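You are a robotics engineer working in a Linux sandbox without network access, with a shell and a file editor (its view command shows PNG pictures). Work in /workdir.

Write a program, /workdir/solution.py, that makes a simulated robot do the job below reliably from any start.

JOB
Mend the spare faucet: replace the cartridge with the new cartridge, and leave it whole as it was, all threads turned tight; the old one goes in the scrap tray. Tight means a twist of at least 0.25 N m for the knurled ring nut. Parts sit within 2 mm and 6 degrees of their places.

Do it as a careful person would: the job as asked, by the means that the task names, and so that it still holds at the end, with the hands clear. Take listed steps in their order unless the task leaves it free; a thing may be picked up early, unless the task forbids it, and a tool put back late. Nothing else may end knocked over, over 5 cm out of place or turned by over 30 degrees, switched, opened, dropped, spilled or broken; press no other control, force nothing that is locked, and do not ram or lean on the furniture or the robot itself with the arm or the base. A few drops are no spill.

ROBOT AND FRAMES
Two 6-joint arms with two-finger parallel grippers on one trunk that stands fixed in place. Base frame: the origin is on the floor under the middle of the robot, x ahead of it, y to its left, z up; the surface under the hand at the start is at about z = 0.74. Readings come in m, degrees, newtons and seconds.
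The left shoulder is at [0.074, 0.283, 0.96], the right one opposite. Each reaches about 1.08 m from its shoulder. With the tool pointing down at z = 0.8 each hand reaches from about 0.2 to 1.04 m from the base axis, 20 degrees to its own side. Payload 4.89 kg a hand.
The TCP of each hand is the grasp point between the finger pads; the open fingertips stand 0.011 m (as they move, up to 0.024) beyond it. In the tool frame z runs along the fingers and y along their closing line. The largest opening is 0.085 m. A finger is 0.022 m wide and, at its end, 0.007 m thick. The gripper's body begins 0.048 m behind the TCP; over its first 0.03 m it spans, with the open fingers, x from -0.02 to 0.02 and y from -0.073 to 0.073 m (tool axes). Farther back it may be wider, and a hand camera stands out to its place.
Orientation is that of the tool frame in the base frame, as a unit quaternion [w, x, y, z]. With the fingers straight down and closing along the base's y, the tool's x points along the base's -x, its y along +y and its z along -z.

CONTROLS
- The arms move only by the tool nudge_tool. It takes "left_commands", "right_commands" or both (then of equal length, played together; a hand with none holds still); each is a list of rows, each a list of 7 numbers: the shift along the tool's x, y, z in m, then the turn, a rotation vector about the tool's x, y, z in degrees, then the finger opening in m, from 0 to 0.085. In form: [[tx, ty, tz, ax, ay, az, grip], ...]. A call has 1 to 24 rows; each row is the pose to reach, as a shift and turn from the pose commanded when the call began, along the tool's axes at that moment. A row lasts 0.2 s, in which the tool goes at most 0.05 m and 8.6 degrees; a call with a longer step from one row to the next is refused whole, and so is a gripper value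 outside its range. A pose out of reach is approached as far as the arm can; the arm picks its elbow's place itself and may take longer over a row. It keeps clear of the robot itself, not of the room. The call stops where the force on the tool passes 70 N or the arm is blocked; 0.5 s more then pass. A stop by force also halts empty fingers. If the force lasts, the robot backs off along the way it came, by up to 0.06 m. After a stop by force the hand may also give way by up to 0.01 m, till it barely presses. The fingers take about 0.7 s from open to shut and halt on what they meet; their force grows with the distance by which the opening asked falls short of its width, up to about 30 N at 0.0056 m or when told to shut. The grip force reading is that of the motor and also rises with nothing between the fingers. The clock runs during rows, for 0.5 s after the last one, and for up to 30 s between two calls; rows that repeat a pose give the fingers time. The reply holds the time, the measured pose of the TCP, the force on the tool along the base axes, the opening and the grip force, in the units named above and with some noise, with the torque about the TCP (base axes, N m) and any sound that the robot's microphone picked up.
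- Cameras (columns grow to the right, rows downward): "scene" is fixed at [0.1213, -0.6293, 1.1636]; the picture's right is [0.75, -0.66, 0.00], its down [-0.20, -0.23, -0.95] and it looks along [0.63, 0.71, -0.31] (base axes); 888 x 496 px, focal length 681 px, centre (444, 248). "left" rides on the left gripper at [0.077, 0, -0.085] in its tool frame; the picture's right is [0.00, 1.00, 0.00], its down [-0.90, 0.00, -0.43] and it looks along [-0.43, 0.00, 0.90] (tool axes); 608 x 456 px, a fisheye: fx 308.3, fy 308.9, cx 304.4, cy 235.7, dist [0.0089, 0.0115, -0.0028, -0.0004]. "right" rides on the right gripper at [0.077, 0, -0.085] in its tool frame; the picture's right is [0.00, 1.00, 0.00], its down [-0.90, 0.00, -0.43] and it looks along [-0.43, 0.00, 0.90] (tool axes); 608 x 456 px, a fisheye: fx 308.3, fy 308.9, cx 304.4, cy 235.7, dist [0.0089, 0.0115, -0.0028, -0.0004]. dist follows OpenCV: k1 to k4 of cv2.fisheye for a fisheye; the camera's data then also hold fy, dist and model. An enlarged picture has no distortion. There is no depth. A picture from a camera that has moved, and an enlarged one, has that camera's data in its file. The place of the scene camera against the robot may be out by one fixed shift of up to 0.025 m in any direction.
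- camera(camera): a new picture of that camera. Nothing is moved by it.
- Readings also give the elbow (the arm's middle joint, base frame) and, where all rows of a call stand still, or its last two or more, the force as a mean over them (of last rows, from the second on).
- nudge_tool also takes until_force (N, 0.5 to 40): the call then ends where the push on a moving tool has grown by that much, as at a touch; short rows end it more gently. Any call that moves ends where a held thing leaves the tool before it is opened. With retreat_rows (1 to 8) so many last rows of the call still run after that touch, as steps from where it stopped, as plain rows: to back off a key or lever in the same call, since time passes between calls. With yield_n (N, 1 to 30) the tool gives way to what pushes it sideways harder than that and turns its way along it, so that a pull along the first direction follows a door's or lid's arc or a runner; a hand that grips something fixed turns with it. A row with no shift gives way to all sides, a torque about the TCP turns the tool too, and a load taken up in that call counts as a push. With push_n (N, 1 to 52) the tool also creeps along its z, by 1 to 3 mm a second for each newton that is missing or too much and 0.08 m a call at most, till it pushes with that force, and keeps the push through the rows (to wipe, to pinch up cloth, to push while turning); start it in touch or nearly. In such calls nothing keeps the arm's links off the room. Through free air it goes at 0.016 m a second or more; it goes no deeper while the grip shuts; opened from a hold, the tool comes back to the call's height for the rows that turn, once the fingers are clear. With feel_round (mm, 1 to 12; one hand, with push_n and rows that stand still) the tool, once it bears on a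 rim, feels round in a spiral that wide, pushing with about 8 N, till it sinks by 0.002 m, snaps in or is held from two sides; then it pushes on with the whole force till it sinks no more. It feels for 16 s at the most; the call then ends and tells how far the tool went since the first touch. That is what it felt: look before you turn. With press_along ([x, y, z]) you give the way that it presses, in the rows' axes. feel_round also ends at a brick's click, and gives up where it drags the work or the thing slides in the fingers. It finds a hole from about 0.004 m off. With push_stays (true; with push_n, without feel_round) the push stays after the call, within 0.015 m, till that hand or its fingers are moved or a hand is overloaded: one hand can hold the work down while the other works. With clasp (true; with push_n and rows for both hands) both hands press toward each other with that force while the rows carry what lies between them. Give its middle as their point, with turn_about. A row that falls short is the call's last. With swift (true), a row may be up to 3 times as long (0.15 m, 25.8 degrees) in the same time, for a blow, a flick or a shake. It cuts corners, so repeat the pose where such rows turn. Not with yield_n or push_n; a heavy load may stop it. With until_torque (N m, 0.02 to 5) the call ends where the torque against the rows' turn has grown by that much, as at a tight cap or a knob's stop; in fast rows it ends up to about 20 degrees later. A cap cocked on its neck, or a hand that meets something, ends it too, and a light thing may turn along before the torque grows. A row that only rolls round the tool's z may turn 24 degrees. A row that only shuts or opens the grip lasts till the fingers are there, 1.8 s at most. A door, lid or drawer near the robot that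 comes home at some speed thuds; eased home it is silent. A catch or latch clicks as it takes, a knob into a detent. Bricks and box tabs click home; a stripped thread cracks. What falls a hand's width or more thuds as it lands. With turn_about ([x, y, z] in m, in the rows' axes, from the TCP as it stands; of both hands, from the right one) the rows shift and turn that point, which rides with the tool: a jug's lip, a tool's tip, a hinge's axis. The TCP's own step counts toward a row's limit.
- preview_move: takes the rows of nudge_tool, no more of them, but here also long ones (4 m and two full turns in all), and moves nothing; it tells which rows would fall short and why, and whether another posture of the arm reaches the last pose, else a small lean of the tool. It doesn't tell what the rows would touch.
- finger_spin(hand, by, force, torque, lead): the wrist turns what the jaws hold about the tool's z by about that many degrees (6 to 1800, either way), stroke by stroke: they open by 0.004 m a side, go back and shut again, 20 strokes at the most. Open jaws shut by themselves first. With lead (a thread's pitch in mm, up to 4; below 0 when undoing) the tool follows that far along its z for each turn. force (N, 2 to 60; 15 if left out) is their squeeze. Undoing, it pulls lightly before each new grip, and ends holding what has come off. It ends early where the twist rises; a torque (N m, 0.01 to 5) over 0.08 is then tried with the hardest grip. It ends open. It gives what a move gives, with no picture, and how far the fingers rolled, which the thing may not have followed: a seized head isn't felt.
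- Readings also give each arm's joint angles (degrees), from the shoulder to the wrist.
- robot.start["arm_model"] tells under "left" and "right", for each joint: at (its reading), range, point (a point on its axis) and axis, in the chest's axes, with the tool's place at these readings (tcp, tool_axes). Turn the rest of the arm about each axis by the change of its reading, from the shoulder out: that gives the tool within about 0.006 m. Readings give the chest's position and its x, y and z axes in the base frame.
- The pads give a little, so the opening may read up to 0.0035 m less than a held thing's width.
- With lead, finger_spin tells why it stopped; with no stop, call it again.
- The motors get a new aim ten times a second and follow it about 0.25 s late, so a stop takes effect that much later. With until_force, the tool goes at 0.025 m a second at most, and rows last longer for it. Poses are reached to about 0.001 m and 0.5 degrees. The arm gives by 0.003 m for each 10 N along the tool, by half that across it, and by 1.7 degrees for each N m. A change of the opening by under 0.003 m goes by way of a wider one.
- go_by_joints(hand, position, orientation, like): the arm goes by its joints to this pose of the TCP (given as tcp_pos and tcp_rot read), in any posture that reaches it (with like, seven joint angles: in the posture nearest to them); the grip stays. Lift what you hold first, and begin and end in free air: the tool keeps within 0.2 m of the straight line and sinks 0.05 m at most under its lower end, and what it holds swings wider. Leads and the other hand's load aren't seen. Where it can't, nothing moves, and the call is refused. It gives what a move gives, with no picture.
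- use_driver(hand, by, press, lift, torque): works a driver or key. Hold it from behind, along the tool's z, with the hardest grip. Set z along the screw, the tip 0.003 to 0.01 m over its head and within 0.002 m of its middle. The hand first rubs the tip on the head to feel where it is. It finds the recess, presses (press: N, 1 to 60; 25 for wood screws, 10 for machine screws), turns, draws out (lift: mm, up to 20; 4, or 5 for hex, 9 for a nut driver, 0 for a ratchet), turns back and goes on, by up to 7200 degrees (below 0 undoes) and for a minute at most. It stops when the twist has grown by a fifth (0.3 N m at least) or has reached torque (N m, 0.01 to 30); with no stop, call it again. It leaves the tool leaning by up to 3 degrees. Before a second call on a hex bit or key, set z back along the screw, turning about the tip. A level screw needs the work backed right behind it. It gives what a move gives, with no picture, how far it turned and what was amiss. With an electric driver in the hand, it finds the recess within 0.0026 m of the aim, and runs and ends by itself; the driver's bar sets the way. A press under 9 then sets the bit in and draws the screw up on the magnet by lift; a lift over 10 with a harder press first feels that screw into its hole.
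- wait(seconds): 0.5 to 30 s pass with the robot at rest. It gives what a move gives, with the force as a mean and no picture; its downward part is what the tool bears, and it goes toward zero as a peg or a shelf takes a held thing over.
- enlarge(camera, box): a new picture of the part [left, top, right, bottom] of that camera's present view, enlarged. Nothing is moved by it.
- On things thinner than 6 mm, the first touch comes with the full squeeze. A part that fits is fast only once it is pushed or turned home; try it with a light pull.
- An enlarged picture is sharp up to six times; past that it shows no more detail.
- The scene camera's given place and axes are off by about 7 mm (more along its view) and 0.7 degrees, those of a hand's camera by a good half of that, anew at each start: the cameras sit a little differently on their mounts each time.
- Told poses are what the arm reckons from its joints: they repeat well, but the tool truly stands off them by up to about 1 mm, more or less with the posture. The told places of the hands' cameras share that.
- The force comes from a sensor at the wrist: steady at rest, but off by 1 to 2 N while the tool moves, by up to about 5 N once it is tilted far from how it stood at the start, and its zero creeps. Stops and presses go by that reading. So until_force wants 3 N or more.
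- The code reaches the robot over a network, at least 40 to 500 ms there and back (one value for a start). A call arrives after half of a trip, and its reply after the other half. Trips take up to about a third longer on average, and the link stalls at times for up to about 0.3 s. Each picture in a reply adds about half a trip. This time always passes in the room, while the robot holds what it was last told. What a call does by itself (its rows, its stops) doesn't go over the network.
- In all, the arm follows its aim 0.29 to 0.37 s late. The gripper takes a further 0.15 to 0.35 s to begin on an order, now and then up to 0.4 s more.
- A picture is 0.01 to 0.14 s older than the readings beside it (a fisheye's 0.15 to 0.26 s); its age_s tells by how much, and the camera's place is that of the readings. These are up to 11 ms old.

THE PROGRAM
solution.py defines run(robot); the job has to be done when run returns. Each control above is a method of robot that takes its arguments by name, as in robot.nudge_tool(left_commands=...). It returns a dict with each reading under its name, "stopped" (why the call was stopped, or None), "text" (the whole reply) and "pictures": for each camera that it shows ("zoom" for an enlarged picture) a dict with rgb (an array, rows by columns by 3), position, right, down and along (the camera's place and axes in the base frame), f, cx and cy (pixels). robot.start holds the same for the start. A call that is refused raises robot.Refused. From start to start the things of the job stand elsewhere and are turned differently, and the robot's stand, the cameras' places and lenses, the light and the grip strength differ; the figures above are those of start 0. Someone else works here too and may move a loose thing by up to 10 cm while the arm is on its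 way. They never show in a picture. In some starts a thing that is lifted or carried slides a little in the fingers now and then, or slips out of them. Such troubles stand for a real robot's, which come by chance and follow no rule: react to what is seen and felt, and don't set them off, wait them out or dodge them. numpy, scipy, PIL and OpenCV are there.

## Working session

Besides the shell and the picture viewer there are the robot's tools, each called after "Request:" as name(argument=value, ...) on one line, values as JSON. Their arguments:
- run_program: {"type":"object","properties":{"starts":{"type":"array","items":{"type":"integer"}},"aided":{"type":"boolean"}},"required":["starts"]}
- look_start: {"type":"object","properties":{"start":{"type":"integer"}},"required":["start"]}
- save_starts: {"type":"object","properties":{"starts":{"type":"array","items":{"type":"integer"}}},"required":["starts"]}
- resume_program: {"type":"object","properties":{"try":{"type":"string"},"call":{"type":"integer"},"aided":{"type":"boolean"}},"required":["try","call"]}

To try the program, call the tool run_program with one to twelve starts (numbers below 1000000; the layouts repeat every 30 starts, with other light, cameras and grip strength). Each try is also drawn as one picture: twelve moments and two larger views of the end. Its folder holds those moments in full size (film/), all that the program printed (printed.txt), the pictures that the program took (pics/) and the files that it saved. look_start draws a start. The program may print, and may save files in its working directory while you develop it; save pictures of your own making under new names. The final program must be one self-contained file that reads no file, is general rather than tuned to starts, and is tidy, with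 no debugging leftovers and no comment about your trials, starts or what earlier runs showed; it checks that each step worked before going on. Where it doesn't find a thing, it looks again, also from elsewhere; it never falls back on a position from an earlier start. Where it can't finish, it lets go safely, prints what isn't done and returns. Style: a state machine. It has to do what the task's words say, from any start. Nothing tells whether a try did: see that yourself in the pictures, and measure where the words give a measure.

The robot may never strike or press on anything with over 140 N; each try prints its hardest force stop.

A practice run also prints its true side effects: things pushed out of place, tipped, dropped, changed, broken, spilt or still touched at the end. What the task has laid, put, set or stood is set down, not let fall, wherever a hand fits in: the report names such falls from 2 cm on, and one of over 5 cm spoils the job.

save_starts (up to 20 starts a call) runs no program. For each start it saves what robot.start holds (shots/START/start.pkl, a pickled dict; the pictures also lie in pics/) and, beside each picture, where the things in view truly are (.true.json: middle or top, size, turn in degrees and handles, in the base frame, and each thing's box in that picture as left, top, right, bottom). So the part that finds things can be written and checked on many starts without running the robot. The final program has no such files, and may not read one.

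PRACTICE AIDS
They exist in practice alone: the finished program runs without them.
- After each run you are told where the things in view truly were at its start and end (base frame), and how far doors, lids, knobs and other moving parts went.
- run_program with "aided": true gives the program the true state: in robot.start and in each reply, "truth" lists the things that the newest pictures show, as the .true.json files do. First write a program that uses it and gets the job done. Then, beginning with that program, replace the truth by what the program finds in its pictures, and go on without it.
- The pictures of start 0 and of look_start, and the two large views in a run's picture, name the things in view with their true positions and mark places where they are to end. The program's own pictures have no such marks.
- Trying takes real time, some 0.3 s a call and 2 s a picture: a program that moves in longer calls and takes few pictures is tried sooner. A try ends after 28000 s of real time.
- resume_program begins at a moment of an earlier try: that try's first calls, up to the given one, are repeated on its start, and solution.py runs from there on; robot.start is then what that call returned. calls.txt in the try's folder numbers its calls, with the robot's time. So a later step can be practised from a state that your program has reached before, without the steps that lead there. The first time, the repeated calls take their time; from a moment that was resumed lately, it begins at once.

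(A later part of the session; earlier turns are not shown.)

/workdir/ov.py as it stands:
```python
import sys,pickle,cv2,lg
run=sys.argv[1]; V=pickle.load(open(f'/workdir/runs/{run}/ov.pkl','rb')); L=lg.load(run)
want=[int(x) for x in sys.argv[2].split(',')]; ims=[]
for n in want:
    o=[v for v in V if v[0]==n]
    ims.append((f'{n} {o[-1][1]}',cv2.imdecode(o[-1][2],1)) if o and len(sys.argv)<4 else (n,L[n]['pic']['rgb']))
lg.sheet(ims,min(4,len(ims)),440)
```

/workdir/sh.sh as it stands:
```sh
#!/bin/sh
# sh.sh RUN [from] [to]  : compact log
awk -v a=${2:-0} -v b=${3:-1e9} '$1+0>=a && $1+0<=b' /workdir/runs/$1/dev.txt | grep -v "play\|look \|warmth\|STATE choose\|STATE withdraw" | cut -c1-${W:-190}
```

```bash
cd /workdir && cat src/p2_parts.py src/p3_view.py src/p4_find.py
```

```text
# ---------------------------------------------------------------- the faucet and its parts
# Each frame has z up from the foot of the thing; spout and handle point along -x.

def disc(radius, x, y, z):
    return Lathe([(0, -1), (radius, -1), (radius, 0), (0, 0)], [(radius, 0)]), Pose(np.array([x, y, z]) * MM)


def bar(radius, start, end):
    """A round bar in the plane y = 0."""
    start, span = np.array(start, float), np.subtract(end, start)
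    section = [(0, 0), (radius, 0), (radius, length(span)), (0, length(span))]
    return Lathe(section, []), Pose(start * MM, turn([0, math.degrees(math.atan2(span[0], span[2])), 0]))


def rim(x, y, height):
    """The four walls of a tray."""
    walls = [((-x / 2, x / 2), (side * y / 2 - 1, side * y / 2 + 1)) for side in (-1, 1)]
    walls += [((side * x / 2 - 1, side * x / 2 + 1), (-y / 2, y / 2)) for side in (-1, 1)]
    return Shape(*[Block(*wall, (0, height), 'top') for wall in walls])


class Grip:
    """A place to hold a part by (mm), its width there, and the closing line unless any round its axis will do."""

    def __init__(self, point, width, line=None):
        self.point, self.width, self.line = np.array(point) * MM, width * MM, line
        self.opening = max(0.045, self.width + 0.018)


class Part:
    """A part of the faucet and the way to handle it; lengths are given in mm.

    seat: height of its foot when fitted; entry: how far above that it first engages;
    grips: the one for fitting it, then those for turning it up; poses: the ways it may lie, as turns from upright;
    leans: turns from which it tips upright by itself; period: the turn after which it looks the same, 0 if round;
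    sure: the match at which it counts as seen."""

    def __init__(self, name, shape, seat, entry, grips, poses, leans=(), period=0, snaps=False, sure=SURE):
        self.name, self.shape, self.period, self.snaps, self.sure = name, shape, period, snaps, sure
        self.grip, *self.spare_grips = grips
        self.seat, self.entry = Pose(UP * seat * MM), entry * MM
        self.middle = UP * shape.hull[:, 2].max() / 2
        self.radius = np.linalg.norm(shape.hull - self.middle, axis=1).max()
        self.rests = [self.resting(about_z(yaw) @ pose) for pose in [np.eye(3), *poses]
                      for yaw in (range(0, 360, 15) if period == 360 or abs(pose[2, 2]) < 0.9 else [0])]
        rolled = [pose @ about_z(spin) for pose in poses for spin in (range(0, 360, 10) if pose is ON_EDGE else [0])]
        self.stances = [self.resting(orientation) for orientation in [np.eye(3), *leans, *rolled]]
        self.stance_ups = np.array([stance.R[2] for stance in self.stances])
        self.stance_heights = np.array([stance.p[2] for stance in self.stances])

    def resting(self, orientation):
        """Its pose on the table in that orientation, with its middle over the origin."""
        middle = orientation @ self.middle
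        return Pose([-middle[0], -middle[1], TABLE - (self.shape.hull @ orientation[2]).min()], orientation)

    def yaws(self, step):
        return np.arange(0, self.period, step) if self.period else [0]


ON_EDGE, INVERTED = turn([0, 90, 0]), turn([180, 0, 0])
BODY = Shape(
    Block((-85, 44.7), (-85, 85), (0, 9), 'top'),
    Lathe([(0, 9), (26.5, 9), (26.5, 98.5), (25, 100), (20.7, 100), (20.7, 111), (19.7, 112), (18.3, 111),
           (18.3, 84), (0, 84)], [(26.5, 98.5), (20.7, 111), (18.3, 111)]),
    bar(11.5, (-22, 0, 47), (-116, 0, 70.5)),
    Block((-131, -112), (-11, 11), (52, 82), 'none'))
CARTRIDGE = Shape(
    Lathe([(0, 0), (16, 0), (17.5, 1.5), (17.5, 35.5), (12, 35.5), (12, 48.4), (0, 48.4)],
          [(17.5, 1.5), (17.5, 29.5), (17.5, 35.5), (12, 48.4)]),
    Block((-4.5, 4.5), (-4.5, 4.5), (48.4, 69)),
    Block((-2.3, 2.3), (17, 20.3), (20.7, 26.3)),
    Block((-2.3, 2.3), (-20.3, -17), (20.7, 26.3)))
OLD, NEW = (Part(name, CARTRIDGE, seat=84, entry=28, period=180, sure=sure, poses=[ON_EDGE],
                 grips=[Grip((0, 0, 60), 9, (0, 1, 0)), Grip((0, 0, 46.5), 24)])
            for name, sure in (('old cartridge', SURE - 0.08), ('new cartridge', SURE)))
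NUT = Part('ring nut', Shape(
    Lathe([(21, 0), (24, 0), (24, 16.5), (23, 18), (12.7, 18), (12.7, 14.5), (21, 14.5)],
          [(21, 0), (24, 0), (23, 18), (12.7, 18), (12.7, 14.5)])),
    seat=106, entry=16, poses=[ON_EDGE, INVERTED], grips=[Grip((0, 0, 8.5), 47.5), Grip((0, 0, 9), 47.5)])
DOME = Part('dome', Shape(
    Lathe([(24.4, 0), (26.5, 0), (26.5, 25), (24.5, 28.5), (15.25, 32.75), (13.25, 29.75), (24.4, 24.5)],
          [(24.4, 0), (26.5, 0), (26.5, 25), (24.5, 28.5), (15.25, 32.75), (13.25, 29.75), (24.4, 24.5)])),
    seat=100, entry=24, snaps=True, poses=[ON_EDGE, INVERTED], grips=[Grip((0, 0, 13), 52), Grip((0, 0, 14), 52)])
LEVER = Part('lever', Shape(
    Lathe([(0, 0), (21.7, 0), (21.7, 18.7), (18.75, 22), (0, 22)], [(21.7, 0), (21.7, 18.7), (18.75, 22)]),
    Block((-86.5, -20), (-9.2, 9.2), (13, 18.5), 'front'),
    Block((-6.5, 6.5), (-6.5, 6.5), (-0.1, 0), 'top'),
    Block((-4.8, 4.8), (-4.8, 4.8), (-0.1, 0), 'top'),
    disc(2.3, -9, -4, 22), disc(2.3, -9, 4, 22)),
    seat=138, entry=16, period=360, snaps=True,
    poses=[INVERTED, turn([0, -8, 0]) @ turn([90, 0, 0]), turn([0, -8, 0]) @ turn([-90, 0, 0])],
    leans=[turn([0, -tilt, 0]) @ about_z(side) for tilt in (45, 50, 55) for side in range(90, 271, 15)],
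    grips=[Grip((0, 0, 9), 43.6, (0, 1, 0)), Grip((0, 0, 10), 43.6, (0, 1, 0)), Grip((0, 0, 11), 22, (0, 0, 1)),
           Grip((-72, 0, 15.5), 18.4, (0, 1, 0)), Grip((-66, 0, 15.5), 6, (0, 0, 1))])
ASSEMBLY = [NEW, NUT, DOME, LEVER]
PITCH = 1.5 * MM
THREAD = 4.5 * MM

LEAFLET = Shape((Block((0, 327), (-210, 210), (-10, 0), 'top'), Pose(R=turn([0, -54, 0]))))
PARTS_TRAY = rim(328, 258, 13)
SCRAP_TRAY = rim(128, 108, 20)


def faucet_shape(parts):
    shape = BODY
    for part in parts:
        shape = shape.joined(part.shape, part.seat)
    return shape


# ---------------------------------------------------------------- pictures

def sample(image, uv):
    """Bilinear values of an image at an array of (column, row) places."""
    flat = np.ascontiguousarray(uv, np.float32).reshape(-1, 2)
    padded = np.zeros(((len(flat) // 1024 + 1) * 1024, 2), np.float32)
    padded[:len(flat)] = flat
    values = cv2.remap(image, padded.reshape(-1, 1024, 2), None, cv2.INTER_LINEAR, borderMode=cv2.BORDER_CONSTANT)
    return values.reshape(len(padded), -1)[:len(flat)].reshape(uv.shape[:-1] + image.shape[2:])


class View:
    """A picture with its camera, and the things that may stand before what it is to show."""

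    def __init__(self, picture, mount=None, screens=()):
        self.data, self.rgb, self.screens = picture, picture['rgb'], list(screens)
        axes = Rotation.from_matrix(np.transpose([picture[key] for key in ('right', 'down', 'along')])).as_matrix()
        self.told = Pose(picture['position'], axes)
        self.camera = self.told * (mount or Pose())
        self.fisheye = picture.get('model') == 'fisheye'
        self.focal = float(picture['f']), float(picture['fy' if self.fisheye else 'f'])
        self.centre = float(picture['cx']) - 0.5, float(picture['cy']) - 0.5
        self.size = np.array(self.rgb.shape[1::-1])
        self.fields = {}

    def pixels(self, x, y, z):
        """Column and row of places given along the camera's axes."""
        if self.fisheye:
            across = np.sqrt(x * x + y * y) + 1e-9
            angle = np.arctan2(across, z)
            square, (k1, k2, k3, k4) = angle * angle, map(float, self.data['dist'])
            factor = angle * (1 + square * (k1 + square * (k2 + square * (k3 + square * k4)))) / across
        else:
            factor = 1 / np.maximum(z, 1e-4)
        return self.centre[0] + self.focal[0] * x * factor, self.centre[1] + self.focal[1] * y * factor

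    def project(self, points, camera=None):
        return np.stack(self.pixels(*np.moveaxis((camera or self.camera).local(points), -1, 0)), -1)

    def shows(self, uv, margin=3):
        inside = ((uv > margin) & (uv < self.size - 1 - margin)).all(-1)
        return inside & (np.linalg.norm(uv - self.centre, axis=-1) < 335) if self.fisheye else inside

    def screened(self, points):
        hidden = np.zeros(len(points), bool)
        for shape, pose in self.screens:
            hidden |= shape.hides(pose.local(points), pose.local(self.camera.p))
        return hidden

    def scale(self, point):
        """Pixels for each metre at that point."""
        return self.focal[0] / length(point - self.camera.p)

    def field(self, blur=0.0):
        """Edge strength and direction as a double-angle vector, free of contrast and its sign."""
        blur = round(blur * 2) / 2 if blur < 3 else round(blur)
        if not self.fields:
            smooth = cv2.GaussianBlur(np.log(self.rgb.astype(np.float32) + 16), (0, 0), 0.9)
            gx, gy = (cv2.Sobel(smooth, -1, *order, scale=1 / 8) for order in ((1, 0), (0, 1)))
            xx, yy, xy = (gx * gx).sum(2), (gy * gy).sum(2), (gx * gy).sum(2)
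            self.relief = np.sqrt(xx + yy)
            around = cv2.GaussianBlur(xx + yy, (0, 0), 2.5) + 0.035 ** 2
            self.fields[0] = np.dstack([xx - yy, 2 * xy]) / (0.5 * (xx + yy) + around)[..., None]
        if blur not in self.fields:
            self.fields[blur] = cv2.GaussianBlur(self.fields[0], (0, 0), blur) * math.hypot(1, blur / 1.3)
        return self.fields[blur]

    def edges(self, shape, pose, spacing):
        """The shape's edge points that this picture shows, their directions (shape's frame) and their share of all."""
        points, along = shape.edges(pose.local(self.camera.p), spacing)
        placed = pose.carry(points)
        uv = self.project(placed)
        step = np.linalg.norm(self.project(placed + MM * along @ pose.R.T) - uv, axis=1)
        keep = self.shows(uv) & (step > 0.25 * MM * self.scale(pose.p))
        keep[keep] = ~self.screened(placed[keep])
        return points[keep], along[keep], keep.mean()

    def normals(self, points, along):
        uv = self.project(points)
        step = self.project(points + 0.5 * MM * along) - uv
        step /= np.linalg.norm(step, axis=-1, keepdims=True) + 1e-9
        return uv, np.stack([-step[..., 1], step[..., 0]], -1)

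    def response(self, uv, normal, blur=0.0):
        """How well the picture's edges at uv run across these normals."""
        field = sample(self.field(blur), uv)
        nx, ny = normal[..., 0], normal[..., 1]
        return field[..., 0] * (nx * nx - ny * ny) + field[..., 1] * 2 * nx * ny


def match(views, shape, pose):
    """The share of the shape's outline that the pictures bear out; less if most of it is out of sight."""
    found, crowds, in_sight = [], [], 0.0
    for view in views:
        points, along, share = view.edges(shape, pose, 1.5 * MM)
        in_sight += share / len(views)
        if len(points):
            uv, normal = view.normals(pose.carry(points), along @ pose.R.T)
            offsets = np.linspace(-1, 1, 3) * max(0.7, 0.25 * MM * view.scale(pose.p))
            found += list(view.response(uv[:, None] + offsets[:, None] * normal[:, None], normal[:, None]).max(1))
            crowds += list(cKDTree(uv).query_ball_point(uv, 0.8 * MM * view.scale(pose.p), return_length=True))
    if len(found) < 30 * len(views):
        return 0.0
    return np.average(np.clip(np.array(found) / 0.7, -0.3, 1), weights=1 / np.array(crowds)) * min(1, in_sight / 0.4)


def adjust(scene, spread, reaches, spacing=1.5 * MM):
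    """Fits parameters so that shapes lie on the pictures' edges.

    scene(x) lists (view, camera, shape, pose); x starts at zero with the given spread.
    Each of the reaches is one round, with edges sought so far to either side."""
    spread = np.array(spread, float)
    x = np.zeros(len(spread))
    for reach in reaches:
        marks = []
        for view, camera, shape, pose in scene(x):
            view.camera = camera
            points, along, _ = view.edges(shape, pose, spacing)
            uv, normal = view.normals(pose.carry(points), along @ pose.R.T)
            span = max(1.5, reach * view.scale(pose.p))
            offsets = np.arange(-math.ceil(2 * span), math.ceil(2 * span) + 1) * 0.5
            profile = view.response(uv[:, None] + offsets[:, None] * normal[:, None], normal[:, None], 0.5)
            peak = np.clip((profile * np.exp(-0.7 * (offsets / span) ** 2)).argmax(1), 1, len(offsets) - 2)
            before, top, after = (profile[np.arange(len(uv)), peak + k] for k in (-1, 0, 1))
            offset = offsets[peak] + np.clip(0.25 * (after - before) / np.maximum(2 * top - before - after, 1e-3), -1, 1)
            weight = np.clip(top - 0.15, 0, 0.6)
            marks.append((points, normal, uv + offset[:, None] * normal, weight, span))

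        def misses(values):
            return np.concatenate([((view.project(pose.carry(points), camera) - target) * normal).sum(1)
                                   for (view, camera, _, pose), (points, normal, target, _, _) in zip(scene(values), marks)])

        weight = np.concatenate([mark[3] for mark in marks])
        width = np.concatenate([np.full(len(mark[3]), max(0.6, 0.4 * mark[4])) for mark in marks])
        miss = misses(x)
        slope = np.transpose([(misses(x + 0.01 * step) - miss) / 0.01 for step in np.diag(spread)])
        change = np.zeros(len(x))
        for _ in range(6):
            trust = 0.1 * weight / (1 + ((miss + slope @ change) / width) ** 2) ** 2
            change = -np.linalg.solve((slope.T * trust) @ slope + np.eye(len(x)), slope.T @ (trust * miss) + x / spread)
        x = x + change * spread
    for view, camera, _, _ in scene(x):
        view.camera = camera
    return x


# ---------------------------------------------------------------- finding things in pictures

def sweep(view, points, along, shifts, blur):
    """The score of a set of edge points for each of many shifts."""
    ends = [view.camera.local(points + step * along).astype(np.float32) for step in (0, MM)]
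    scores = []
    for chunk in np.array_split((shifts @ view.camera.R).astype(np.float32), 1 + len(shifts) // 500):
        (u, v), (du, dv) = (view.pixels(*(end[:, k] + chunk[:, k, None] for k in range(3))) for end in ends)
        du, dv = du - u, dv - v
        field = cv2.remap(view.field(blur), u, v, cv2.INTER_LINEAR)
        response = (field[..., 0] * (dv * dv - du * du) - field[..., 1] * 2 * du * dv) / (du * du + dv * dv + 1e-9)
        scores.append(np.minimum(response, 1).mean(1))
    return np.concatenate(scores)


def thinned(points, along, count):
    keep = np.unique(np.linspace(0, len(points) - 1, count).astype(int))
    return points[keep], along[keep]


def grid(xs, ys, zs=(0.0,)):
    return np.stack(np.meshgrid(xs, ys, zs, indexing='ij'), -1).reshape(-1, 3)


def best(scored):
    return max(scored, key=lambda pair: pair[0])


def distinct(scored, apart, count):
    """The best of (score, pose) pairs, leaving out those that lie close to a better one."""
    kept = []
    for score, pose in sorted(scored, key=lambda pair: -pair[0]):
        if len(kept) < count and all(length(pose.p - other.p) > apart for _, other in kept):
            kept.append((score, pose))
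    return kept


def scan(view, shape, rests, shifts, step, count):
    """Likely poses of a shape: any of the rest poses at any of the shifts, which lie that step apart."""
    shifts = shifts[view.shows(view.project(shifts + UP * TABLE), 8)]
    if not len(shifts):
        return []
    blur = 0.6 * step * view.scale(np.median(shifts, 0) + UP * TABLE)
    scored = []
    for rest in rests:
        points, along = thinned(*shape.edges(rest.local(rest.p + UP), 2 * MM), 70)
        scores = sweep(view, rest.carry(points), along @ rest.R.T, shifts, blur)
        scored += [(scores[i], rest.shifted(shifts[i])) for i in np.argsort(-scores)[:12 * count]]
    return [pose for _, pose in distinct(scored, 3 * step, count)]


def settle(views, shape, pose, spread, reaches=(2.0, 1.2, 0.7), axes=np.eye(3)):
    """The fitted (match, pose); spread is the doubt in its shift (mm) and turn (degrees) along the axes."""
    free = np.flatnonzero(spread)
    units = np.array([MM, MM, MM, 1, 1, 1])

    def posed(x):
        change = np.zeros(6)
        change[free] = x
        return pose.shifted(axes @ change[:3], axes @ change[3:])

    spacing = max(1.5 * MM, 2.5 / views[0].scale(pose.p))
    fitted = posed(adjust(lambda x: [(view, view.camera, shape, posed(x)) for view in views], (units * spread)[free],
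                          np.array(reaches) * MM, spacing))
    return match(views, shape, fitted), fitted


def seek(views, shape, guesses, reach, spread, tries=2, axes=np.eye(3), rises=(0.0,)):
    """The best (match, pose) within reach of the guesses, along the first two of the axes."""
    step = max(reach / 12, 1.2 * MM, 1.5 / views[0].scale(guesses[0].p))
    ticks = np.arange(-round(reach / step), round(reach / step) + 1) * step
    shifts = grid(ticks, ticks, rises) @ axes.T
    scored = []
    for guess in guesses:
        scores = np.zeros(len(shifts))
        for view in views:
            points, along, _ = view.edges(shape, guess, 2 * MM)
            if len(points) >= 15:
                points, along = thinned(points, along, 160 // len(views))
                scores += sweep(view, guess.carry(points), along @ guess.R.T, shifts, 0.6 * step * view.scale(guess.p))
        if scores.any():
            scored += distinct([(scores[i], guess.shifted(shifts[i])) for i in np.argsort(-scores)[:12]], 3 * step, 2)
    reaches = (max(2.0, 1.5 * step / MM), 1.6, 1.0, 0.7)
    return best([(0.0, guesses[0])] + [settle(views, shape, pose, spread, reaches, axes)
                                       for _, pose in sorted(scored, key=lambda pair: -pair[0])[:tries]])


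def turned(pose, angles):
    return [pose.shifted(0, [0, 0, angle]) for angle in angles]


def leant(part, pose, angles):
    """The part's pose tipped about its middle to all sides."""
    middle = pose.carry(part.middle)
    spins = [about_z(side) @ [angle, 0, 0] for angle in angles for side in range(0, 360, 60)]
    return [Pose(middle, turn(spin) @ pose.R) * Pose(-part.middle) for spin in spins]


def polish(views, shape, found, spread, variants, axes=np.eye(3)):
    """Tries to better a (match, pose) by fitting again from variants of the pose."""
    for _ in range(3):
        better = best(settle(views, shape, pose, spread, (1.4, 1.0, 0.7), axes) for pose in variants(found[1]))
        if better[0] < found[0] + 0.015:
            return best([found, better])
        found = better
    return found


def fit_faucet(view, shape, guess, reach, doubt=0.3):
    """The faucet's (match, pose) near a guess; doubt is that in its height, in mm."""
    spread = [5, 5, doubt, 0, 0, 3]
    found = seek([view], shape, turned(guess, (-6, -3, 0, 3, 6)), reach, spread)
    return found if found[0] > 0.8 else polish([view], shape, found, spread, lambda pose: turned(pose, (-2, 2)))


def restarts(view, part, sideways=None):
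    """Variants of a part's pose along the ways in which one picture leaves most doubt."""
    def variants(pose):
        ray = (pose.p - view.camera.p) / length(pose.p - view.camera.p)
        poses = [pose.shifted(ray * step * MM) for step in (-4, 4)]
        if part.period:
            poses += [pose * Pose(R=about_z(angle)) for angle in (-4, -2, 2, 4)]
        if sideways is not None:
            poses += [pose.shifted(0, sideways * angle) for angle in (-4, 4)]
        return poses
    return variants


def fit_part(views, part, guesses, reach, tilt=0.0, tries=3, rises=(0.0,)):
    """A part's (match, pose) near the guesses; tilt is the doubt in its lean, in degrees."""
    spread = [5, 5, 4, tilt, tilt, 5]
    found = seek(views, part.shape, guesses, reach, spread, tries, rises=rises)
    if found[0] < 0.35:
        return found
    if part.period == 180:
        spins = [found[1] * Pose(R=about_z(angle)) for angle in part.yaws(10)]
        found = seek(views, part.shape, spins, 0, spread, 4)
    score, pose = polish(views, part.shape, found, spread, restarts(views[0], part))
    if len(views) > 1:
        score = np.mean([settle([view], part.shape, pose, [1.5, 1.5, 0, 0, 0, 0])[0] for view in views])
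    return score, pose


def fit_fixture(view, shape, yaws, xs, ys):
    """The pose of a large thing that stands on the table within these spans, or None."""
    guesses = scan(view, shape, turned(Pose(UP * TABLE), yaws), grid(np.arange(*xs, 0.008), np.arange(*ys, 0.008)),
                   0.008, 4)
    score, pose = best([(0.0, None)] + [seek([view], shape, turned(guess, (-2, 0, 2)), 0.02, [6, 6, 2, 0, 0, 3], 1)
                                        for guess in guesses])
    return pose if score > 0.4 else None


def past_edge(top, shown):
    """Which rows of a view from above, in log colours, lie beyond the table's near edge."""
    colour = top - top.mean(2, keepdims=True)
    bare = shown & (np.linalg.norm(colour - np.median(colour[shown], 0), axis=2) < 0.15)
    return np.cumsum(bare.sum(1) > 0.4 * shown.sum(1))[:, None] > 8


def blobs(view, known):
    """(strength, point) of places on the table with edges of all directions that no known (shape, pose) explains."""
    height, eye = TABLE + 0.018, view.camera.p
    ticks = np.arange(-300, 300) * MM
    points = grid(eye[0] + ticks, eye[1] + ticks, [height]).reshape(600, 600, 3)
    uv = view.project(points)
    top = cv2.GaussianBlur(np.log(sample(view.rgb, uv).astype(np.float32) + 16), (0, 0), 1.2)
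    explained = view.screened(points[2::5, 2::5].reshape(-1, 3)).reshape(120, 120).repeat(5, 0).repeat(5, 1)
    for shape, pose in known:
        rays = pose.carry(shape.edges(pose.local(eye), 2 * MM)[0]) - eye
        cells = np.clip(rays[:, :2] * (height - eye[2]) / rays[:, 2:] / MM + 300, 0, 599).astype(int)
        explained[cells[:, 0], cells[:, 1]] = True
    explained = cv2.dilate(explained.astype(np.uint8), np.ones((9, 9))) > 0
    gx, gy = (cv2.Sobel(top, -1, *order, scale=1 / 8) for order in ((1, 0), (0, 1)))
    xx, yy, xy = (gx * gx).sum(2), (gy * gy).sum(2), (gx * gy).sum(2)
    shown = view.shows(uv, 6) & ~explained
    weight = (shown & past_edge(top, shown)) / (np.sqrt(xx + yy) + 0.06) ** 2
    total, *aligned = (cv2.GaussianBlur(term * weight, (0, 0), 12) for term in (xx + yy, xx - yy, 2 * xy))
    strength = total - np.hypot(*aligned)
    peaks = (strength == cv2.dilate(strength, np.ones((35, 35)))) & (strength > 0.12)
    return list(zip(strength[peaks], points[peaks]))


def fit_rests(views, part, rests, point, reach):
    """The best (match, pose) near a point for each way of lying among these rest poses."""
    placed = [rest.shifted(point * [1, 1, 0]) for rest in rests]
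    return [seek(views, part.shape, list(alike), reach, [5, 5, 5, 8, 8, 8], 3, rises=(0.0, 0.006, 0.012))
            for _, alike in itertools.groupby(placed, key=lambda rest: tuple(np.round(rest.R[2], 1)))]


def identify(views, part, point, reach):
    """The (match, pose) of a part that lies near a point in any way: flat, on edge, raised or leaning."""
    found = fit_rests(views, part, part.rests, point, reach)
    if best(found)[0] < 0.72 and part is not LEVER:
        slanted = [part.resting(about_z(yaw) @ turn([0, tilt, 0]))
                   for tilt in (45, 68, 112, 135) for yaw in range(0, 360, 20)]
        found += fit_rests(views, part, slanted, point, reach)
    for _, pose in sorted(found, key=lambda pair: -pair[0])[:3]:
        if best(found)[0] < 0.85:
            found.append(seek(views, part.shape, leant(part, pose, (12, 24)), 0.01, [5, 5, 5, 8, 8, 8], 3,
                              rises=(-0.004, 0.0, 0.004, 0.008)))
    score, pose = best([best(found), fit_part(views, part, [best(found)[1]], 0, tilt=5)])
    return score, rested(part, pose)


def rested(part, pose):
    """The pose made exact if the part stands or lies nearly flat, and kept out of the table."""
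    axis = pose.R[:, 2]
    for flat in (UP, -UP, (axis - UP * axis[2]) / (length(axis[:2]) + 1e-9)):
        if axis @ flat > math.cos(math.radians(5)):
            pose = Pose(pose.carry(part.middle), aligning(axis, flat) @ pose.R) * Pose(-part.middle)
    return pose.shifted(UP * max(0, TABLE - pose.carry(part.shape.hull)[:, 2].min()))


def warmth(views, part, pose, rings):
    """How much more red than blue, from -1 to 1, the visible points are of rings (radius, height) on a part."""
    angle = np.radians(np.arange(0, 360, 10))
    points = np.vstack([np.c_[r * np.cos(angle), r * np.sin(angle), z + 0 * angle] for r, z in rings]) * MM
    tints = []
    for view in views:
        facing = pose.carry(points[~part.shape.hides(points, pose.local(view.camera.p))])
        uv = view.project(facing[~view.screened(facing)])
        red, _, blue = sample(view.rgb, uv[view.shows(uv)]).astype(float).T
        tints += list((red - blue) / (red + blue + 10))
    return tints


def right_colour(views, part, pose):
    """The new cartridge is blue, the old one brown and the nut golden."""
    if part in (DOME, LEVER):
        return True
    rings = [(17, 14.4), (17, 18.1), (24.1, 8)] if part is NUT else [(17.6, height) for height in (6, 10, 14, 18)]
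    tints = warmth(views, part, pose, rings)
    return len(tints) < 8 or (np.median(tints) < 0.05 if part is NEW else np.percentile(tints, 75) > 0.05)


def fit_tray(view):
    """The pose of the red scrap tray with x along its length, if all of it is in view."""
    step, xs, ys = 0.003, np.arange(0.3, 1.1, 0.003), np.arange(-0.7, 0.7, 0.003)
    uv = view.project(grid(xs, ys, [TABLE + 0.018])).reshape(len(xs), len(ys), 2)
    red, green, blue = np.moveaxis(sample(view.rgb, uv).astype(float), -1, 0)
    mask = (red > 1.6 * np.maximum(green, blue) + 8) & view.shows(uv)
    mask = cv2.morphologyEx(mask.astype(np.uint8), cv2.MORPH_CLOSE, np.ones((3, 3), np.uint8))
    for contour in sorted(cv2.findContours(mask, cv2.RETR_EXTERNAL, cv2.CHAIN_APPROX_SIMPLE)[0],
                          key=cv2.contourArea, reverse=True)[:2]:
        corners = cv2.boxPoints(cv2.minAreaRect(contour))[:, ::-1] * step + [xs[0], ys[0]]
        short, long = sorted((corners[1] - corners[0], corners[2] - corners[1]), key=length)
        if abs(length(short) - 0.11) < 0.018 and abs(length(long) - 0.13) < 0.018:
            return Pose([*corners.mean(0), TABLE], about_z(bearing(long)))
    return None
```

```bash
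cd /workdir && python3 ov.py 028_start90 34,36,38,39 && cp pics/m.png pics/m1.png; grep -n "" runs/028_start90/calls.txt | sed -n 1,5p; awk '{ if ($0 ~ / 22[0-9]\.[0-9]/) print }' runs/028_start90/calls.txt | cut -c1-400 | head
```

```text
1:1 2.0 s nudge_tool
2:2 4.2 s nudge_tool
3:3 5.4 s wait
4:4 5.7 s camera
5:5 8.3 s nudge_tool
103 222.2 s nudge_tool
104 225.4 s nudge_tool
105 229.9 s nudge_tool
```

View /workdir/pics/m1.png

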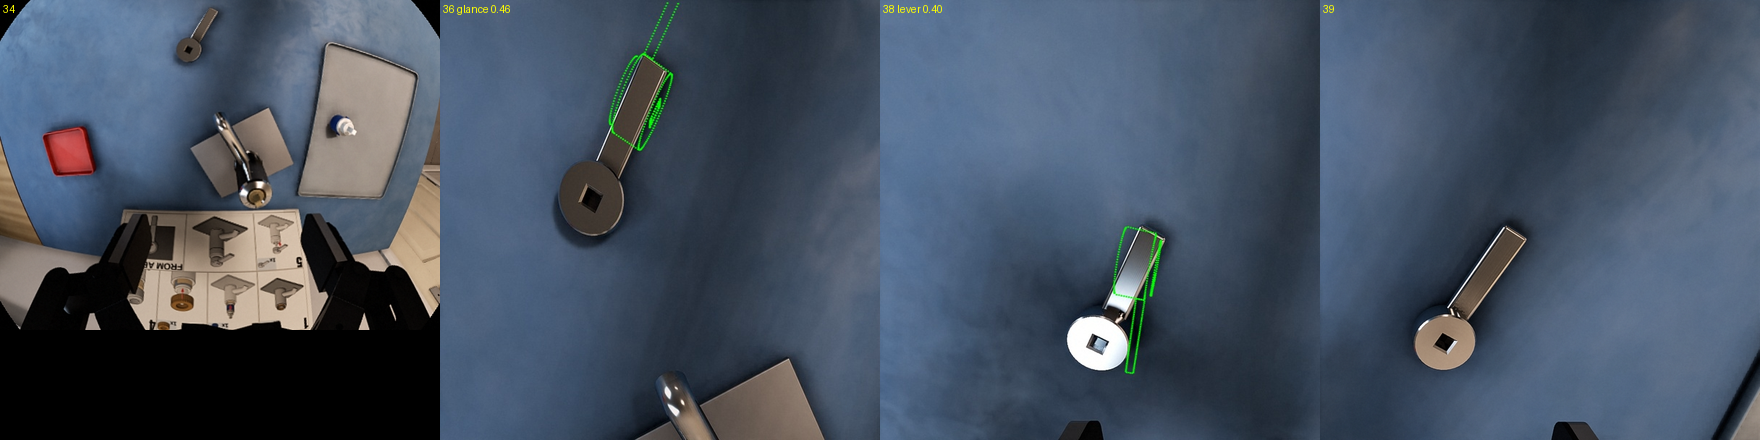

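```bash
cd /workdir && W=220 ./sh.sh 028_start91 | grep -n "TROUBLE\|PLAN\|IDENT\|spot\|carry" | head -30; T=$(grep -m1 "fell short" runs/028_start91/dev.txt | awk '{print int($1)}'); echo $T; awk -v t=$T '$1+0>=t-25 && $1+0<=t+12' runs/028_start91/dev.txt | cut -c1-200; awk -v t=$T '$2+0>=t-25 && $2+0<=t+8' runs/028_start91/calls.txt
```

```text
16:  80.6 TROUBLE Dropped('injected drop of the lever') T[[0.444, -0.001, 0.751] y7.0 t0 z0.74]
25: 117.2   IDENT lever 0.84 (477.1 2.6 740.1 y7.2 t0.0) mid[444.9  -1.5 751. ] T[[0.444, -0.001, 0.751] y7.0 t0 z0.74] 11.9s
30: 172.6 TROUBLE Dropped('injected drop of the lever') T[[0.411, -0.19, 0.751] y182.0 t180 z0.74]
39: 216.2   IDENT lever 0.85 (444.0 -189.6 762.0 y2.4 t180.0) mid[ 411.6 -190.9  751. ] T[[0.411, -0.19, 0.751] y182.0 t180 z0.74] 10.4s
42: 216.2   PLAN right [ 0.  0. 10.] 0.0436 p [ 0.444 -0.19   0.768] yaw 2 lean [-0. -0.  0.] j7 -11 pad [ 0. -0. 16.] stance 180 0.0s
44: 238.4   PLAN right [ 0.  0. 10.] 0.0436 p [ 0.445 -0.189  0.768] yaw 2 lean [-0. -0.  0.] j7 -12 pad [ 0. -0. 16.] stance 180 0.1s
48: 259.6   spot (540.0 -20.0 762.0 y30.0 t180.0) [0. 0. 0.] j7 2 0.4s
49: 264.0   carry [array([ 0.44, -0.19,  0.82]), array([ 0.54, -0.02,  0.82]), array([ 0.54, -0.02,  0.81])] 0.1s
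54: 297.3   IDENT lever 0.84 (540.2 -20.0 762.0 y29.2 t180.0) mid[511.9 -35.8 751.1] T[[0.511, -0.037, 0.751] y209.0 t180 z0.74] 9.9s
57: 297.3   PLAN left [-72.    0.   15.5] 0.0184 p [ 0.464 -0.062  0.762] yaw -151 lean [ 32. -57.   0.] j7 -97 pad [-8. -0. 20.] stance 50 0.1s
59: 317.9   PLAN left [-72.    0.   15.5] 0.0184 p [ 0.465 -0.063  0.762] yaw -150 lean [ 32. -56.   0.] j7 -96 pad [-8. -0. 20.] stance 50 0.0s
60: 334.9 TROUBLE Setback('the left arm fell short of its goal') T[[0.511, -0.037, 0.751] y209.0 t180 z0.74]
61: 336.9 TROUBLE Setback('the left arm fell short of its goal') T[[0.511, -0.037, 0.751] y209.0 t180 z0.74]
62: 338.0 TROUBLE Setback('the left arm fell short of its goal') T[[0.511, -0.037, 0.751] y209.0 t180 z0.74]
63: 339.1 TROUBLE Setback('the left arm fell short of its goal') T[[0.511, -0.037, 0.751] y209.0 t180 z0.74]
64: 340.1 TROUBLE Setback('the left arm fell short of its goal') T[[0.511, -0.037, 0.751] y209.0 t180 z0.74]
65: 341.2 TROUBLE Setback('the left arm fell short of its goal') T[[0.511, -0.037, 0.751] y209.0 t180 z0.74]
66: 342.2 TROUBLE Setback('the left arm fell short of its goal') T[[0.511, -0.037, 0.751] y209.0 t180 z0.74]
67: 343.3 TROUBLE Setback('the left arm fell short of its goal') T[[0.511, -0.037, 0.751] y209.0 t180 z0.74]
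68: 344.3 TROUBLE Setback('the left arm fell short of its goal') T[[0.511, -0.037, 0.751] y209.0 t180 z0.74]
69: 345.4 TROUBLE Setback('the left arm fell short of its goal') T[[0.511, -0.037, 0.751] y209.0 t180 z0.74]
70: 346.4 TROUBLE Setback('the left arm fell short of its goal') T[[0.511, -0.037, 0.751] y209.0 t180 z0.74]
71: 347.5 TROUBLE Setback('the left arm fell short of its goal') T[[0.511, -0.037, 0.751] y209.0 t180 z0.74]
72: 348.5 TROUBLE Setback('the left arm fell short of its goal') T[[0.511, -0.037, 0.751] y209.0 t180 z0.74]
73: 349.6 TROUBLE Setback('the left arm fell short of its goal') T[[0.511, -0.037, 0.751] y209.0 t180 z0.74]
74: 350.7 TROUBLE Setback('the left arm fell short of its goal') T[[0.511, -0.037, 0.751] y209.0 t180 z0.74]
75: 351.7 TROUBLE Setback('the left arm fell short of its goal') T[[0.511, -0.037, 0.751] y209.0 t180 z0.74]
76: 352.8 TROUBLE Setback('the left arm fell short of its goal') T[[0.511, -0.037, 0.751] y209.0 t180 z0.74]
77: 353.9 TROUBLE Setback('the left arm fell short of its goal') T[[0.511, -0.037, 0.751] y209.0 t180 z0.74]
334
 310.1     play 8   l p[572.4   4.6 999.9] yaw 0.5 lean 0 w 62.0 F[-0.4  0.1  0.1] Tz 0.01
 311.4   look 33 left wide
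 313.3     play 3   l p[541.6  49.9 940.1] yaw -0.1 lean 0 w 85.3 F[ 0.2 -0.6  0.6] Tz 0.03
 314.6   look 34 left zoom
 316.6     play 4   l p[539.5 -90.4 939.4] yaw -0.1 lean 0 w 85.3 F[-0.6  0.   0.5] Tz 0.03
 317.9   look 35 left zoom
 317.9   part lever 0.83 (540.1 -19.9 760.5 y29.6 t178.9) mid[511.9 -36.2 750.1] T[[0.511, -0.037, 0.751] y209.0 t180 z0.74] 1.2s
 317.9   PLAN left [-72.    0.   15.5] 0.0184 p [ 0.465 -0.063  0.762] yaw -150 lean [ 32. -56.   0.] j7 -96 pad [-8. -0. 20.] stance 50 0.0s
 325.3     play 24   l p[ 446.7  -86.2 1000. ] yaw -122.6 lean 53 w 45.2 F[ 0.  -2.4 -1.5] Tz 0.29
 327.8     play 8   l p[424.8 -85.1 883.5] yaw -150.2 lean 65 w 45.2 F[ 0.  -3.1 -1.9] Tz 0.41
 332.4     play 4 {'until_force': 6}  l p[425.4 -85.5 787.7] yaw -150.3 lean 65 w 45.2 F[-0.6 -2.9 -2.2] Tz 0.37
 334.9     play 19 {'until_force': 5}  l p[441.9 -76.4 779. ] yaw -150.7 lean 65 w 45.2 F[-0.2 -2.8 -1.9] Tz 0.37
 334.9 TROUBLE Setback('the left arm fell short of its goal') T[[0.511, -0.037, 0.751] y209.0 t180 z0.74]
 334.9 STATE withdraw lever
 336.9     play 17   l p[402.  -98.6 800.1] yaw -150.7 lean 65 w 45.2 F[-0.1 -3.1 -2.6] Tz 0.40
 336.9 TROUBLE Setback('the left arm fell short of its goal') T[[0.511, -0.037, 0.751] y209.0 t180 z0.74]
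 336.9 STATE withdraw lever
 338.0     play 15   l p[402.1 -98.6 800. ] yaw -150.7 lean 65 w 45.2 F[-0.1 -3.1 -2.9] Tz 0.41
 338.0 TROUBLE Setback('the left arm fell short of its goal') T[[0.511, -0.037, 0.751] y209.0 t180 z0.74]
 338.0 STATE withdraw lever
 339.1     play 15   l p[402.1 -98.6 800.1] yaw -150.7 lean 65 w 45.2 F[ 0.2 -2.8 -3. ] Tz 0.40
 339.1 TROUBLE Setback('the left arm fell short of its goal') T[[0.511, -0.037, 0.751] y209.0 t180 z0.74]
 339.1 STATE withdraw lever
 340.1     play 15   l p[402.1 -98.6 800.1] yaw -150.7 lean 65 w 45.2 F[-0.3 -2.9 -2.5] Tz 0.37
 340.1 TROUBLE Setback('the left arm fell short of its goal') T[[0.511, -0.037, 0.751] y209.0 t180 z0.74]
 340.1 STATE withdraw lever
 341.2     play 15   l p[402.  -98.6 800. ] yaw -150.7 lean 65 w 45.2 F[-0.1 -2.7 -2.7] Tz 0.37
 341.2 TROUBLE Setback('the left arm fell short of its goal') T[[0.511, -0.037, 0.751] y209.0 t180 z0.74]
 341.2 STATE withdraw lever
 342.2     play 15   l p[402.  -98.6 800. ] yaw -150.7 lean 65 w 45.2 F[-0.2 -2.9 -3. ] Tz 0.40
 342.2 TROUBLE Setback('the left arm fell short of its goal') T[[0.511, -0.037, 0.751] y209.0 t180 z0.74]
 342.2 STATE withdraw lever
 343.3     play 15   l p[402.  -98.6 800.1] yaw -150.7 lean 65 w 45.2 F[-0.3 -3.  -2.9] Tz 0.40
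 343.3 TROUBLE Setback('the left arm fell short of its goal') T[[0.511, -0.037, 0.751] y209.0 t180 z0.74]
 343.3 STATE withdraw lever
 344.3     play 15   l p[402.1 -98.6 800.1] yaw -150.7 lean 65 w 45.2 F[-0.2 -3.1 -2.8] Tz 0.41
 344.3 TROUBLE Setback('the left arm fell short of its goal') T[[0.511, -0.037, 0.751] y209.0 t180 z0.74]
 344.3 STATE withdraw lever
 345.4     play 15   l p[402.1 -98.6 800.1] yaw -150.7 lean 65 w 45.2 F[-0.4 -3.3 -3. ] Tz 0.42
 345.4 TROUBLE Setback('the left arm fell short of its goal') T[[0.511, -0.037, 0.751] y209.0 t180 z0.74]
 345.4 STATE withdraw lever
128 310.1 s nudge_tool
129 311.4 s wait
130 311.7 s camera
131 313.3 s nudge_tool
132 314.6 s wait
133 314.8 s enlarge
134 316.6 s nudge_tool
135 317.9 s wait
136 318.2 s enlarge
137 325.3 s nudge_tool
138 327.8 s nudge_tool
139 332.4 s nudge_tool
140 334.9 s nudge_tool
141 336.9 s nudge_tool
142 338.0 s nudge_tool
143 339.1 s nudge_tool
144 340.1 s nudge_tool
145 341.2 s nudge_tool
```

```bash
cd /workdir && W=220 ./sh.sh 028_start95 | grep "TROUBLE\|PLAN\|IDENT\|spot\|carry\|faucet 0" | cut -c1-200 | head -70
```

```text
  14.2   faucet 0.90 (653.1 106.1 739.3 y7.2 t0.0) T[[0.607, 0.097, 0.796] y7.0 t0 z0.74] 1.8s
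  19.5   faucet 0.86 (654.4 105.5 739.7 y7.3 t0.0) T[[0.607, 0.097, 0.796] y7.0 t0 z0.74] 1.7s
  23.9   faucet 0.88 (653.5 98.3 738.7 y7.1 t0.0) T[[0.607, 0.097, 0.796] y7.0 t0 z0.74] 1.9s
  29.4   faucet 0.90 (647.1 106.9 740.0 y7.4 t0.0) T[[0.607, 0.097, 0.796] y7.0 t0 z0.74] 1.9s
  38.6   faucet 0.90 (650.2 102.3 740.0 y7.1 t0.0) T[[0.607, 0.097, 0.796] y7.0 t0 z0.74] 1.7s
  46.0   faucet 0.89 (650.4 102.3 740.0 y7.1 t0.0) T[[0.607, 0.097, 0.796] y7.0 t0 z0.74] 1.9s
  57.4 TROUBLE Dropped('injected drop of the lever') T[[0.464, 0.054, 0.751] y-7.0 t0 z0.74]
  76.5   IDENT lever 0.85 (497.4 48.5 740.1 y-6.5 t0.0) mid[465.2  52.2 751.1] T[[0.464, 0.054, 0.751] y-7.0 t0 z0.74] 11.8s
  76.5   PLAN left [-72.    0.   15.5] 0.0184 p [0.426 0.057 0.772] yaw -7 lean [-0.  0.  0.] j7 23 pad [ 0. -0. 16.] stance 0 0.1s
  97.9   PLAN left [-72.    0.   15.5] 0.0184 p [0.426 0.058 0.772] yaw -7 lean [-0.  0.  0.] j7 23 pad [-0.  0. 16.] stance 0 0.1s
 116.9   spot (440.0 -20.0 740.1 y0.0 t0.0) [-0.  7.  0.] j7 40 0.3s
 121.5   carry [array([0.43, 0.06, 0.82]), array([0.43, 0.06, 0.88]), array([ 0.36, -0.02,  0.88]), array([ 0.36, -0.02,  0.82])] 0.1s
 150.9   IDENT lever 0.88 (429.8 -18.2 740.1 y4.9 t0.0) mid[397.6 -20.9 751.1] T[[0.396, -0.022, 0.751] y5.0 t0 z0.74] 9.9s
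 199.5 TROUBLE Dropped('injected drop of the lever') T[[0.456, 0.022, 0.751] y-52.0 t0 z0.74]
 234.7   faucet 0.91 (651.0 103.4 738.9 y6.9 t0.0) T[[0.607, 0.097, 0.796] y7.0 t0 z0.74] 1.1s
 238.6   faucet 0.90 (650.7 99.3 737.6 y7.2 t0.0) T[[0.607, 0.097, 0.796] y7.0 t0 z0.74] 1.0s
 243.0   faucet 0.92 (647.6 104.9 738.6 y6.7 t0.0) T[[0.607, 0.097, 0.796] y7.0 t0 z0.74] 1.0s
 254.8   IDENT lever 0.49 (238.4 -275.6 768.8 y-90.8 t90.0) mid[ 249.7 -243.4  770.6] T[[0.456, 0.022, 0.751] y-52.0 t0 z0.74] 10.4s
 271.4   IDENT lever 0.76 (475.1 -1.0 744.0 y-48.3 t10.9) mid[454.1  20.9 759.9] T[[0.456, 0.022, 0.751] y-52.0 t0 z0.74] 10.4s
 288.9   faucet 0.94 (650.2 102.2 739.9 y7.1 t0.0) T[[0.607, 0.097, 0.796] y7.0 t0 z0.74] 1.1s
 297.1   faucet 0.91 (650.6 102.5 740.1 y7.1 t0.0) T[[0.607, 0.097, 0.796] y7.0 t0 z0.74] 1.2s
 307.9 TROUBLE Dropped('injected drop of the dome') T[[0.534, 0.083, 0.758] y23.0 t176 z0.739]
 319.6   IDENT dome 0.95 (534.7 83.6 772.8 y-0.2 t180.0) mid[534.7  83.6 756.4] T[[0.534, 0.084, 0.756] y23.0 t180 z0.74] 2.3s
 319.6   PLAN left [ 0.  0. 14.] 0.052000000000000005 p [0.525 0.078 0.77 ] yaw -150 lean [ 22. -39.   0.] j7 -119 pad [ 0. -0. 16.] stance 90 0.6s
 331.9   PLAN left [ 0.  0. 14.] 0.052000000000000005 p [0.526 0.077 0.77 ] yaw -142 lean [ 28. -35.   0.] j7 -107 pad [ 0. -0. 16.] stance 90 0.7s
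 353.8   spot (434.4 -124.6 766.4 y20.0 t90.0) [-42. -17.   0.] j7 -27 8.9s
 365.5 TROUBLE Dropped('the dome slipped out of the fingers') T[[0.492, 0.109, 0.76] y251.0 t164 z0.736]
 385.0   IDENT dome 0.93 (487.7 115.7 772.8 y-0.5 t180.0) mid[487.7 115.7 756.4] T[[0.487, 0.116, 0.756] y165.0 t180 z0.74] 2.6s
 385.0   PLAN left [ 0.  0. 14.] 0.052000000000000005 p [0.478 0.11  0.77 ] yaw -150 lean [ 22. -39.   0.] j7 -118 pad [ 0. -0. 16.] stance 90 0.7s
 397.4   PLAN left [ 0.  0. 14.] 0.052000000000000005 p [0.478 0.11  0.77 ] yaw 28 lean [ 21. -40.   0.] j7 59 pad [-0. -0. 16.] stance 90 0.7s
 417.9   spot (440.0 203.6 766.3 y180.0 t90.0) [45.  1.  0.] j7 -50 1.8s
 425.8   carry [array([0.45, 0.1 , 0.82]), array([0.45, 0.1 , 0.84]), array([0.44, 0.21, 0.84]), array([0.44, 0.21, 0.82])] 0.2s
 451.5   IDENT dome 0.88 (440.2 201.8 766.5 y-179.7 t90.0) mid[440.1 218.2 766.5] T[[0.439, 0.219, 0.767] y90.0 t90 z0.73] 2.4s
 451.5   PLAN left [ 0.  0. 14.] 0.052000000000000005 p [0.44  0.227 0.778] yaw 90 lean [-45.  -0.   0.] j7 67 pad [ 0. -0. 16.] stance 0 0.2s
 463.6   PLAN left [ 0.  0. 14.] 0.052000000000000005 p [0.44  0.228 0.778] yaw 90 lean [-45.  -0.   0.] j7 67 pad [ 0. -0. 16.] stance 0 0.1s
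 487.1   spot (440.0 -140.0 740.0 y-70.0 t0.0) [-42. -15.   0.] j7 -26 4.2s
 498.8   carry [array([0.44, 0.25, 0.82]), array([0.44, 0.25, 0.86]), array([ 0.44, -0.13,  0.86]), array([ 0.44, -0.13,  0.81])] 0.2s
 526.4   IDENT dome 0.81 (438.6 -140.5 740.4 y-0.0 t0.0) mid[ 438.6 -140.5  756.8] T[[0.44, -0.141, 0.757] y-27.0 t0 z0.74] 5.1s
```

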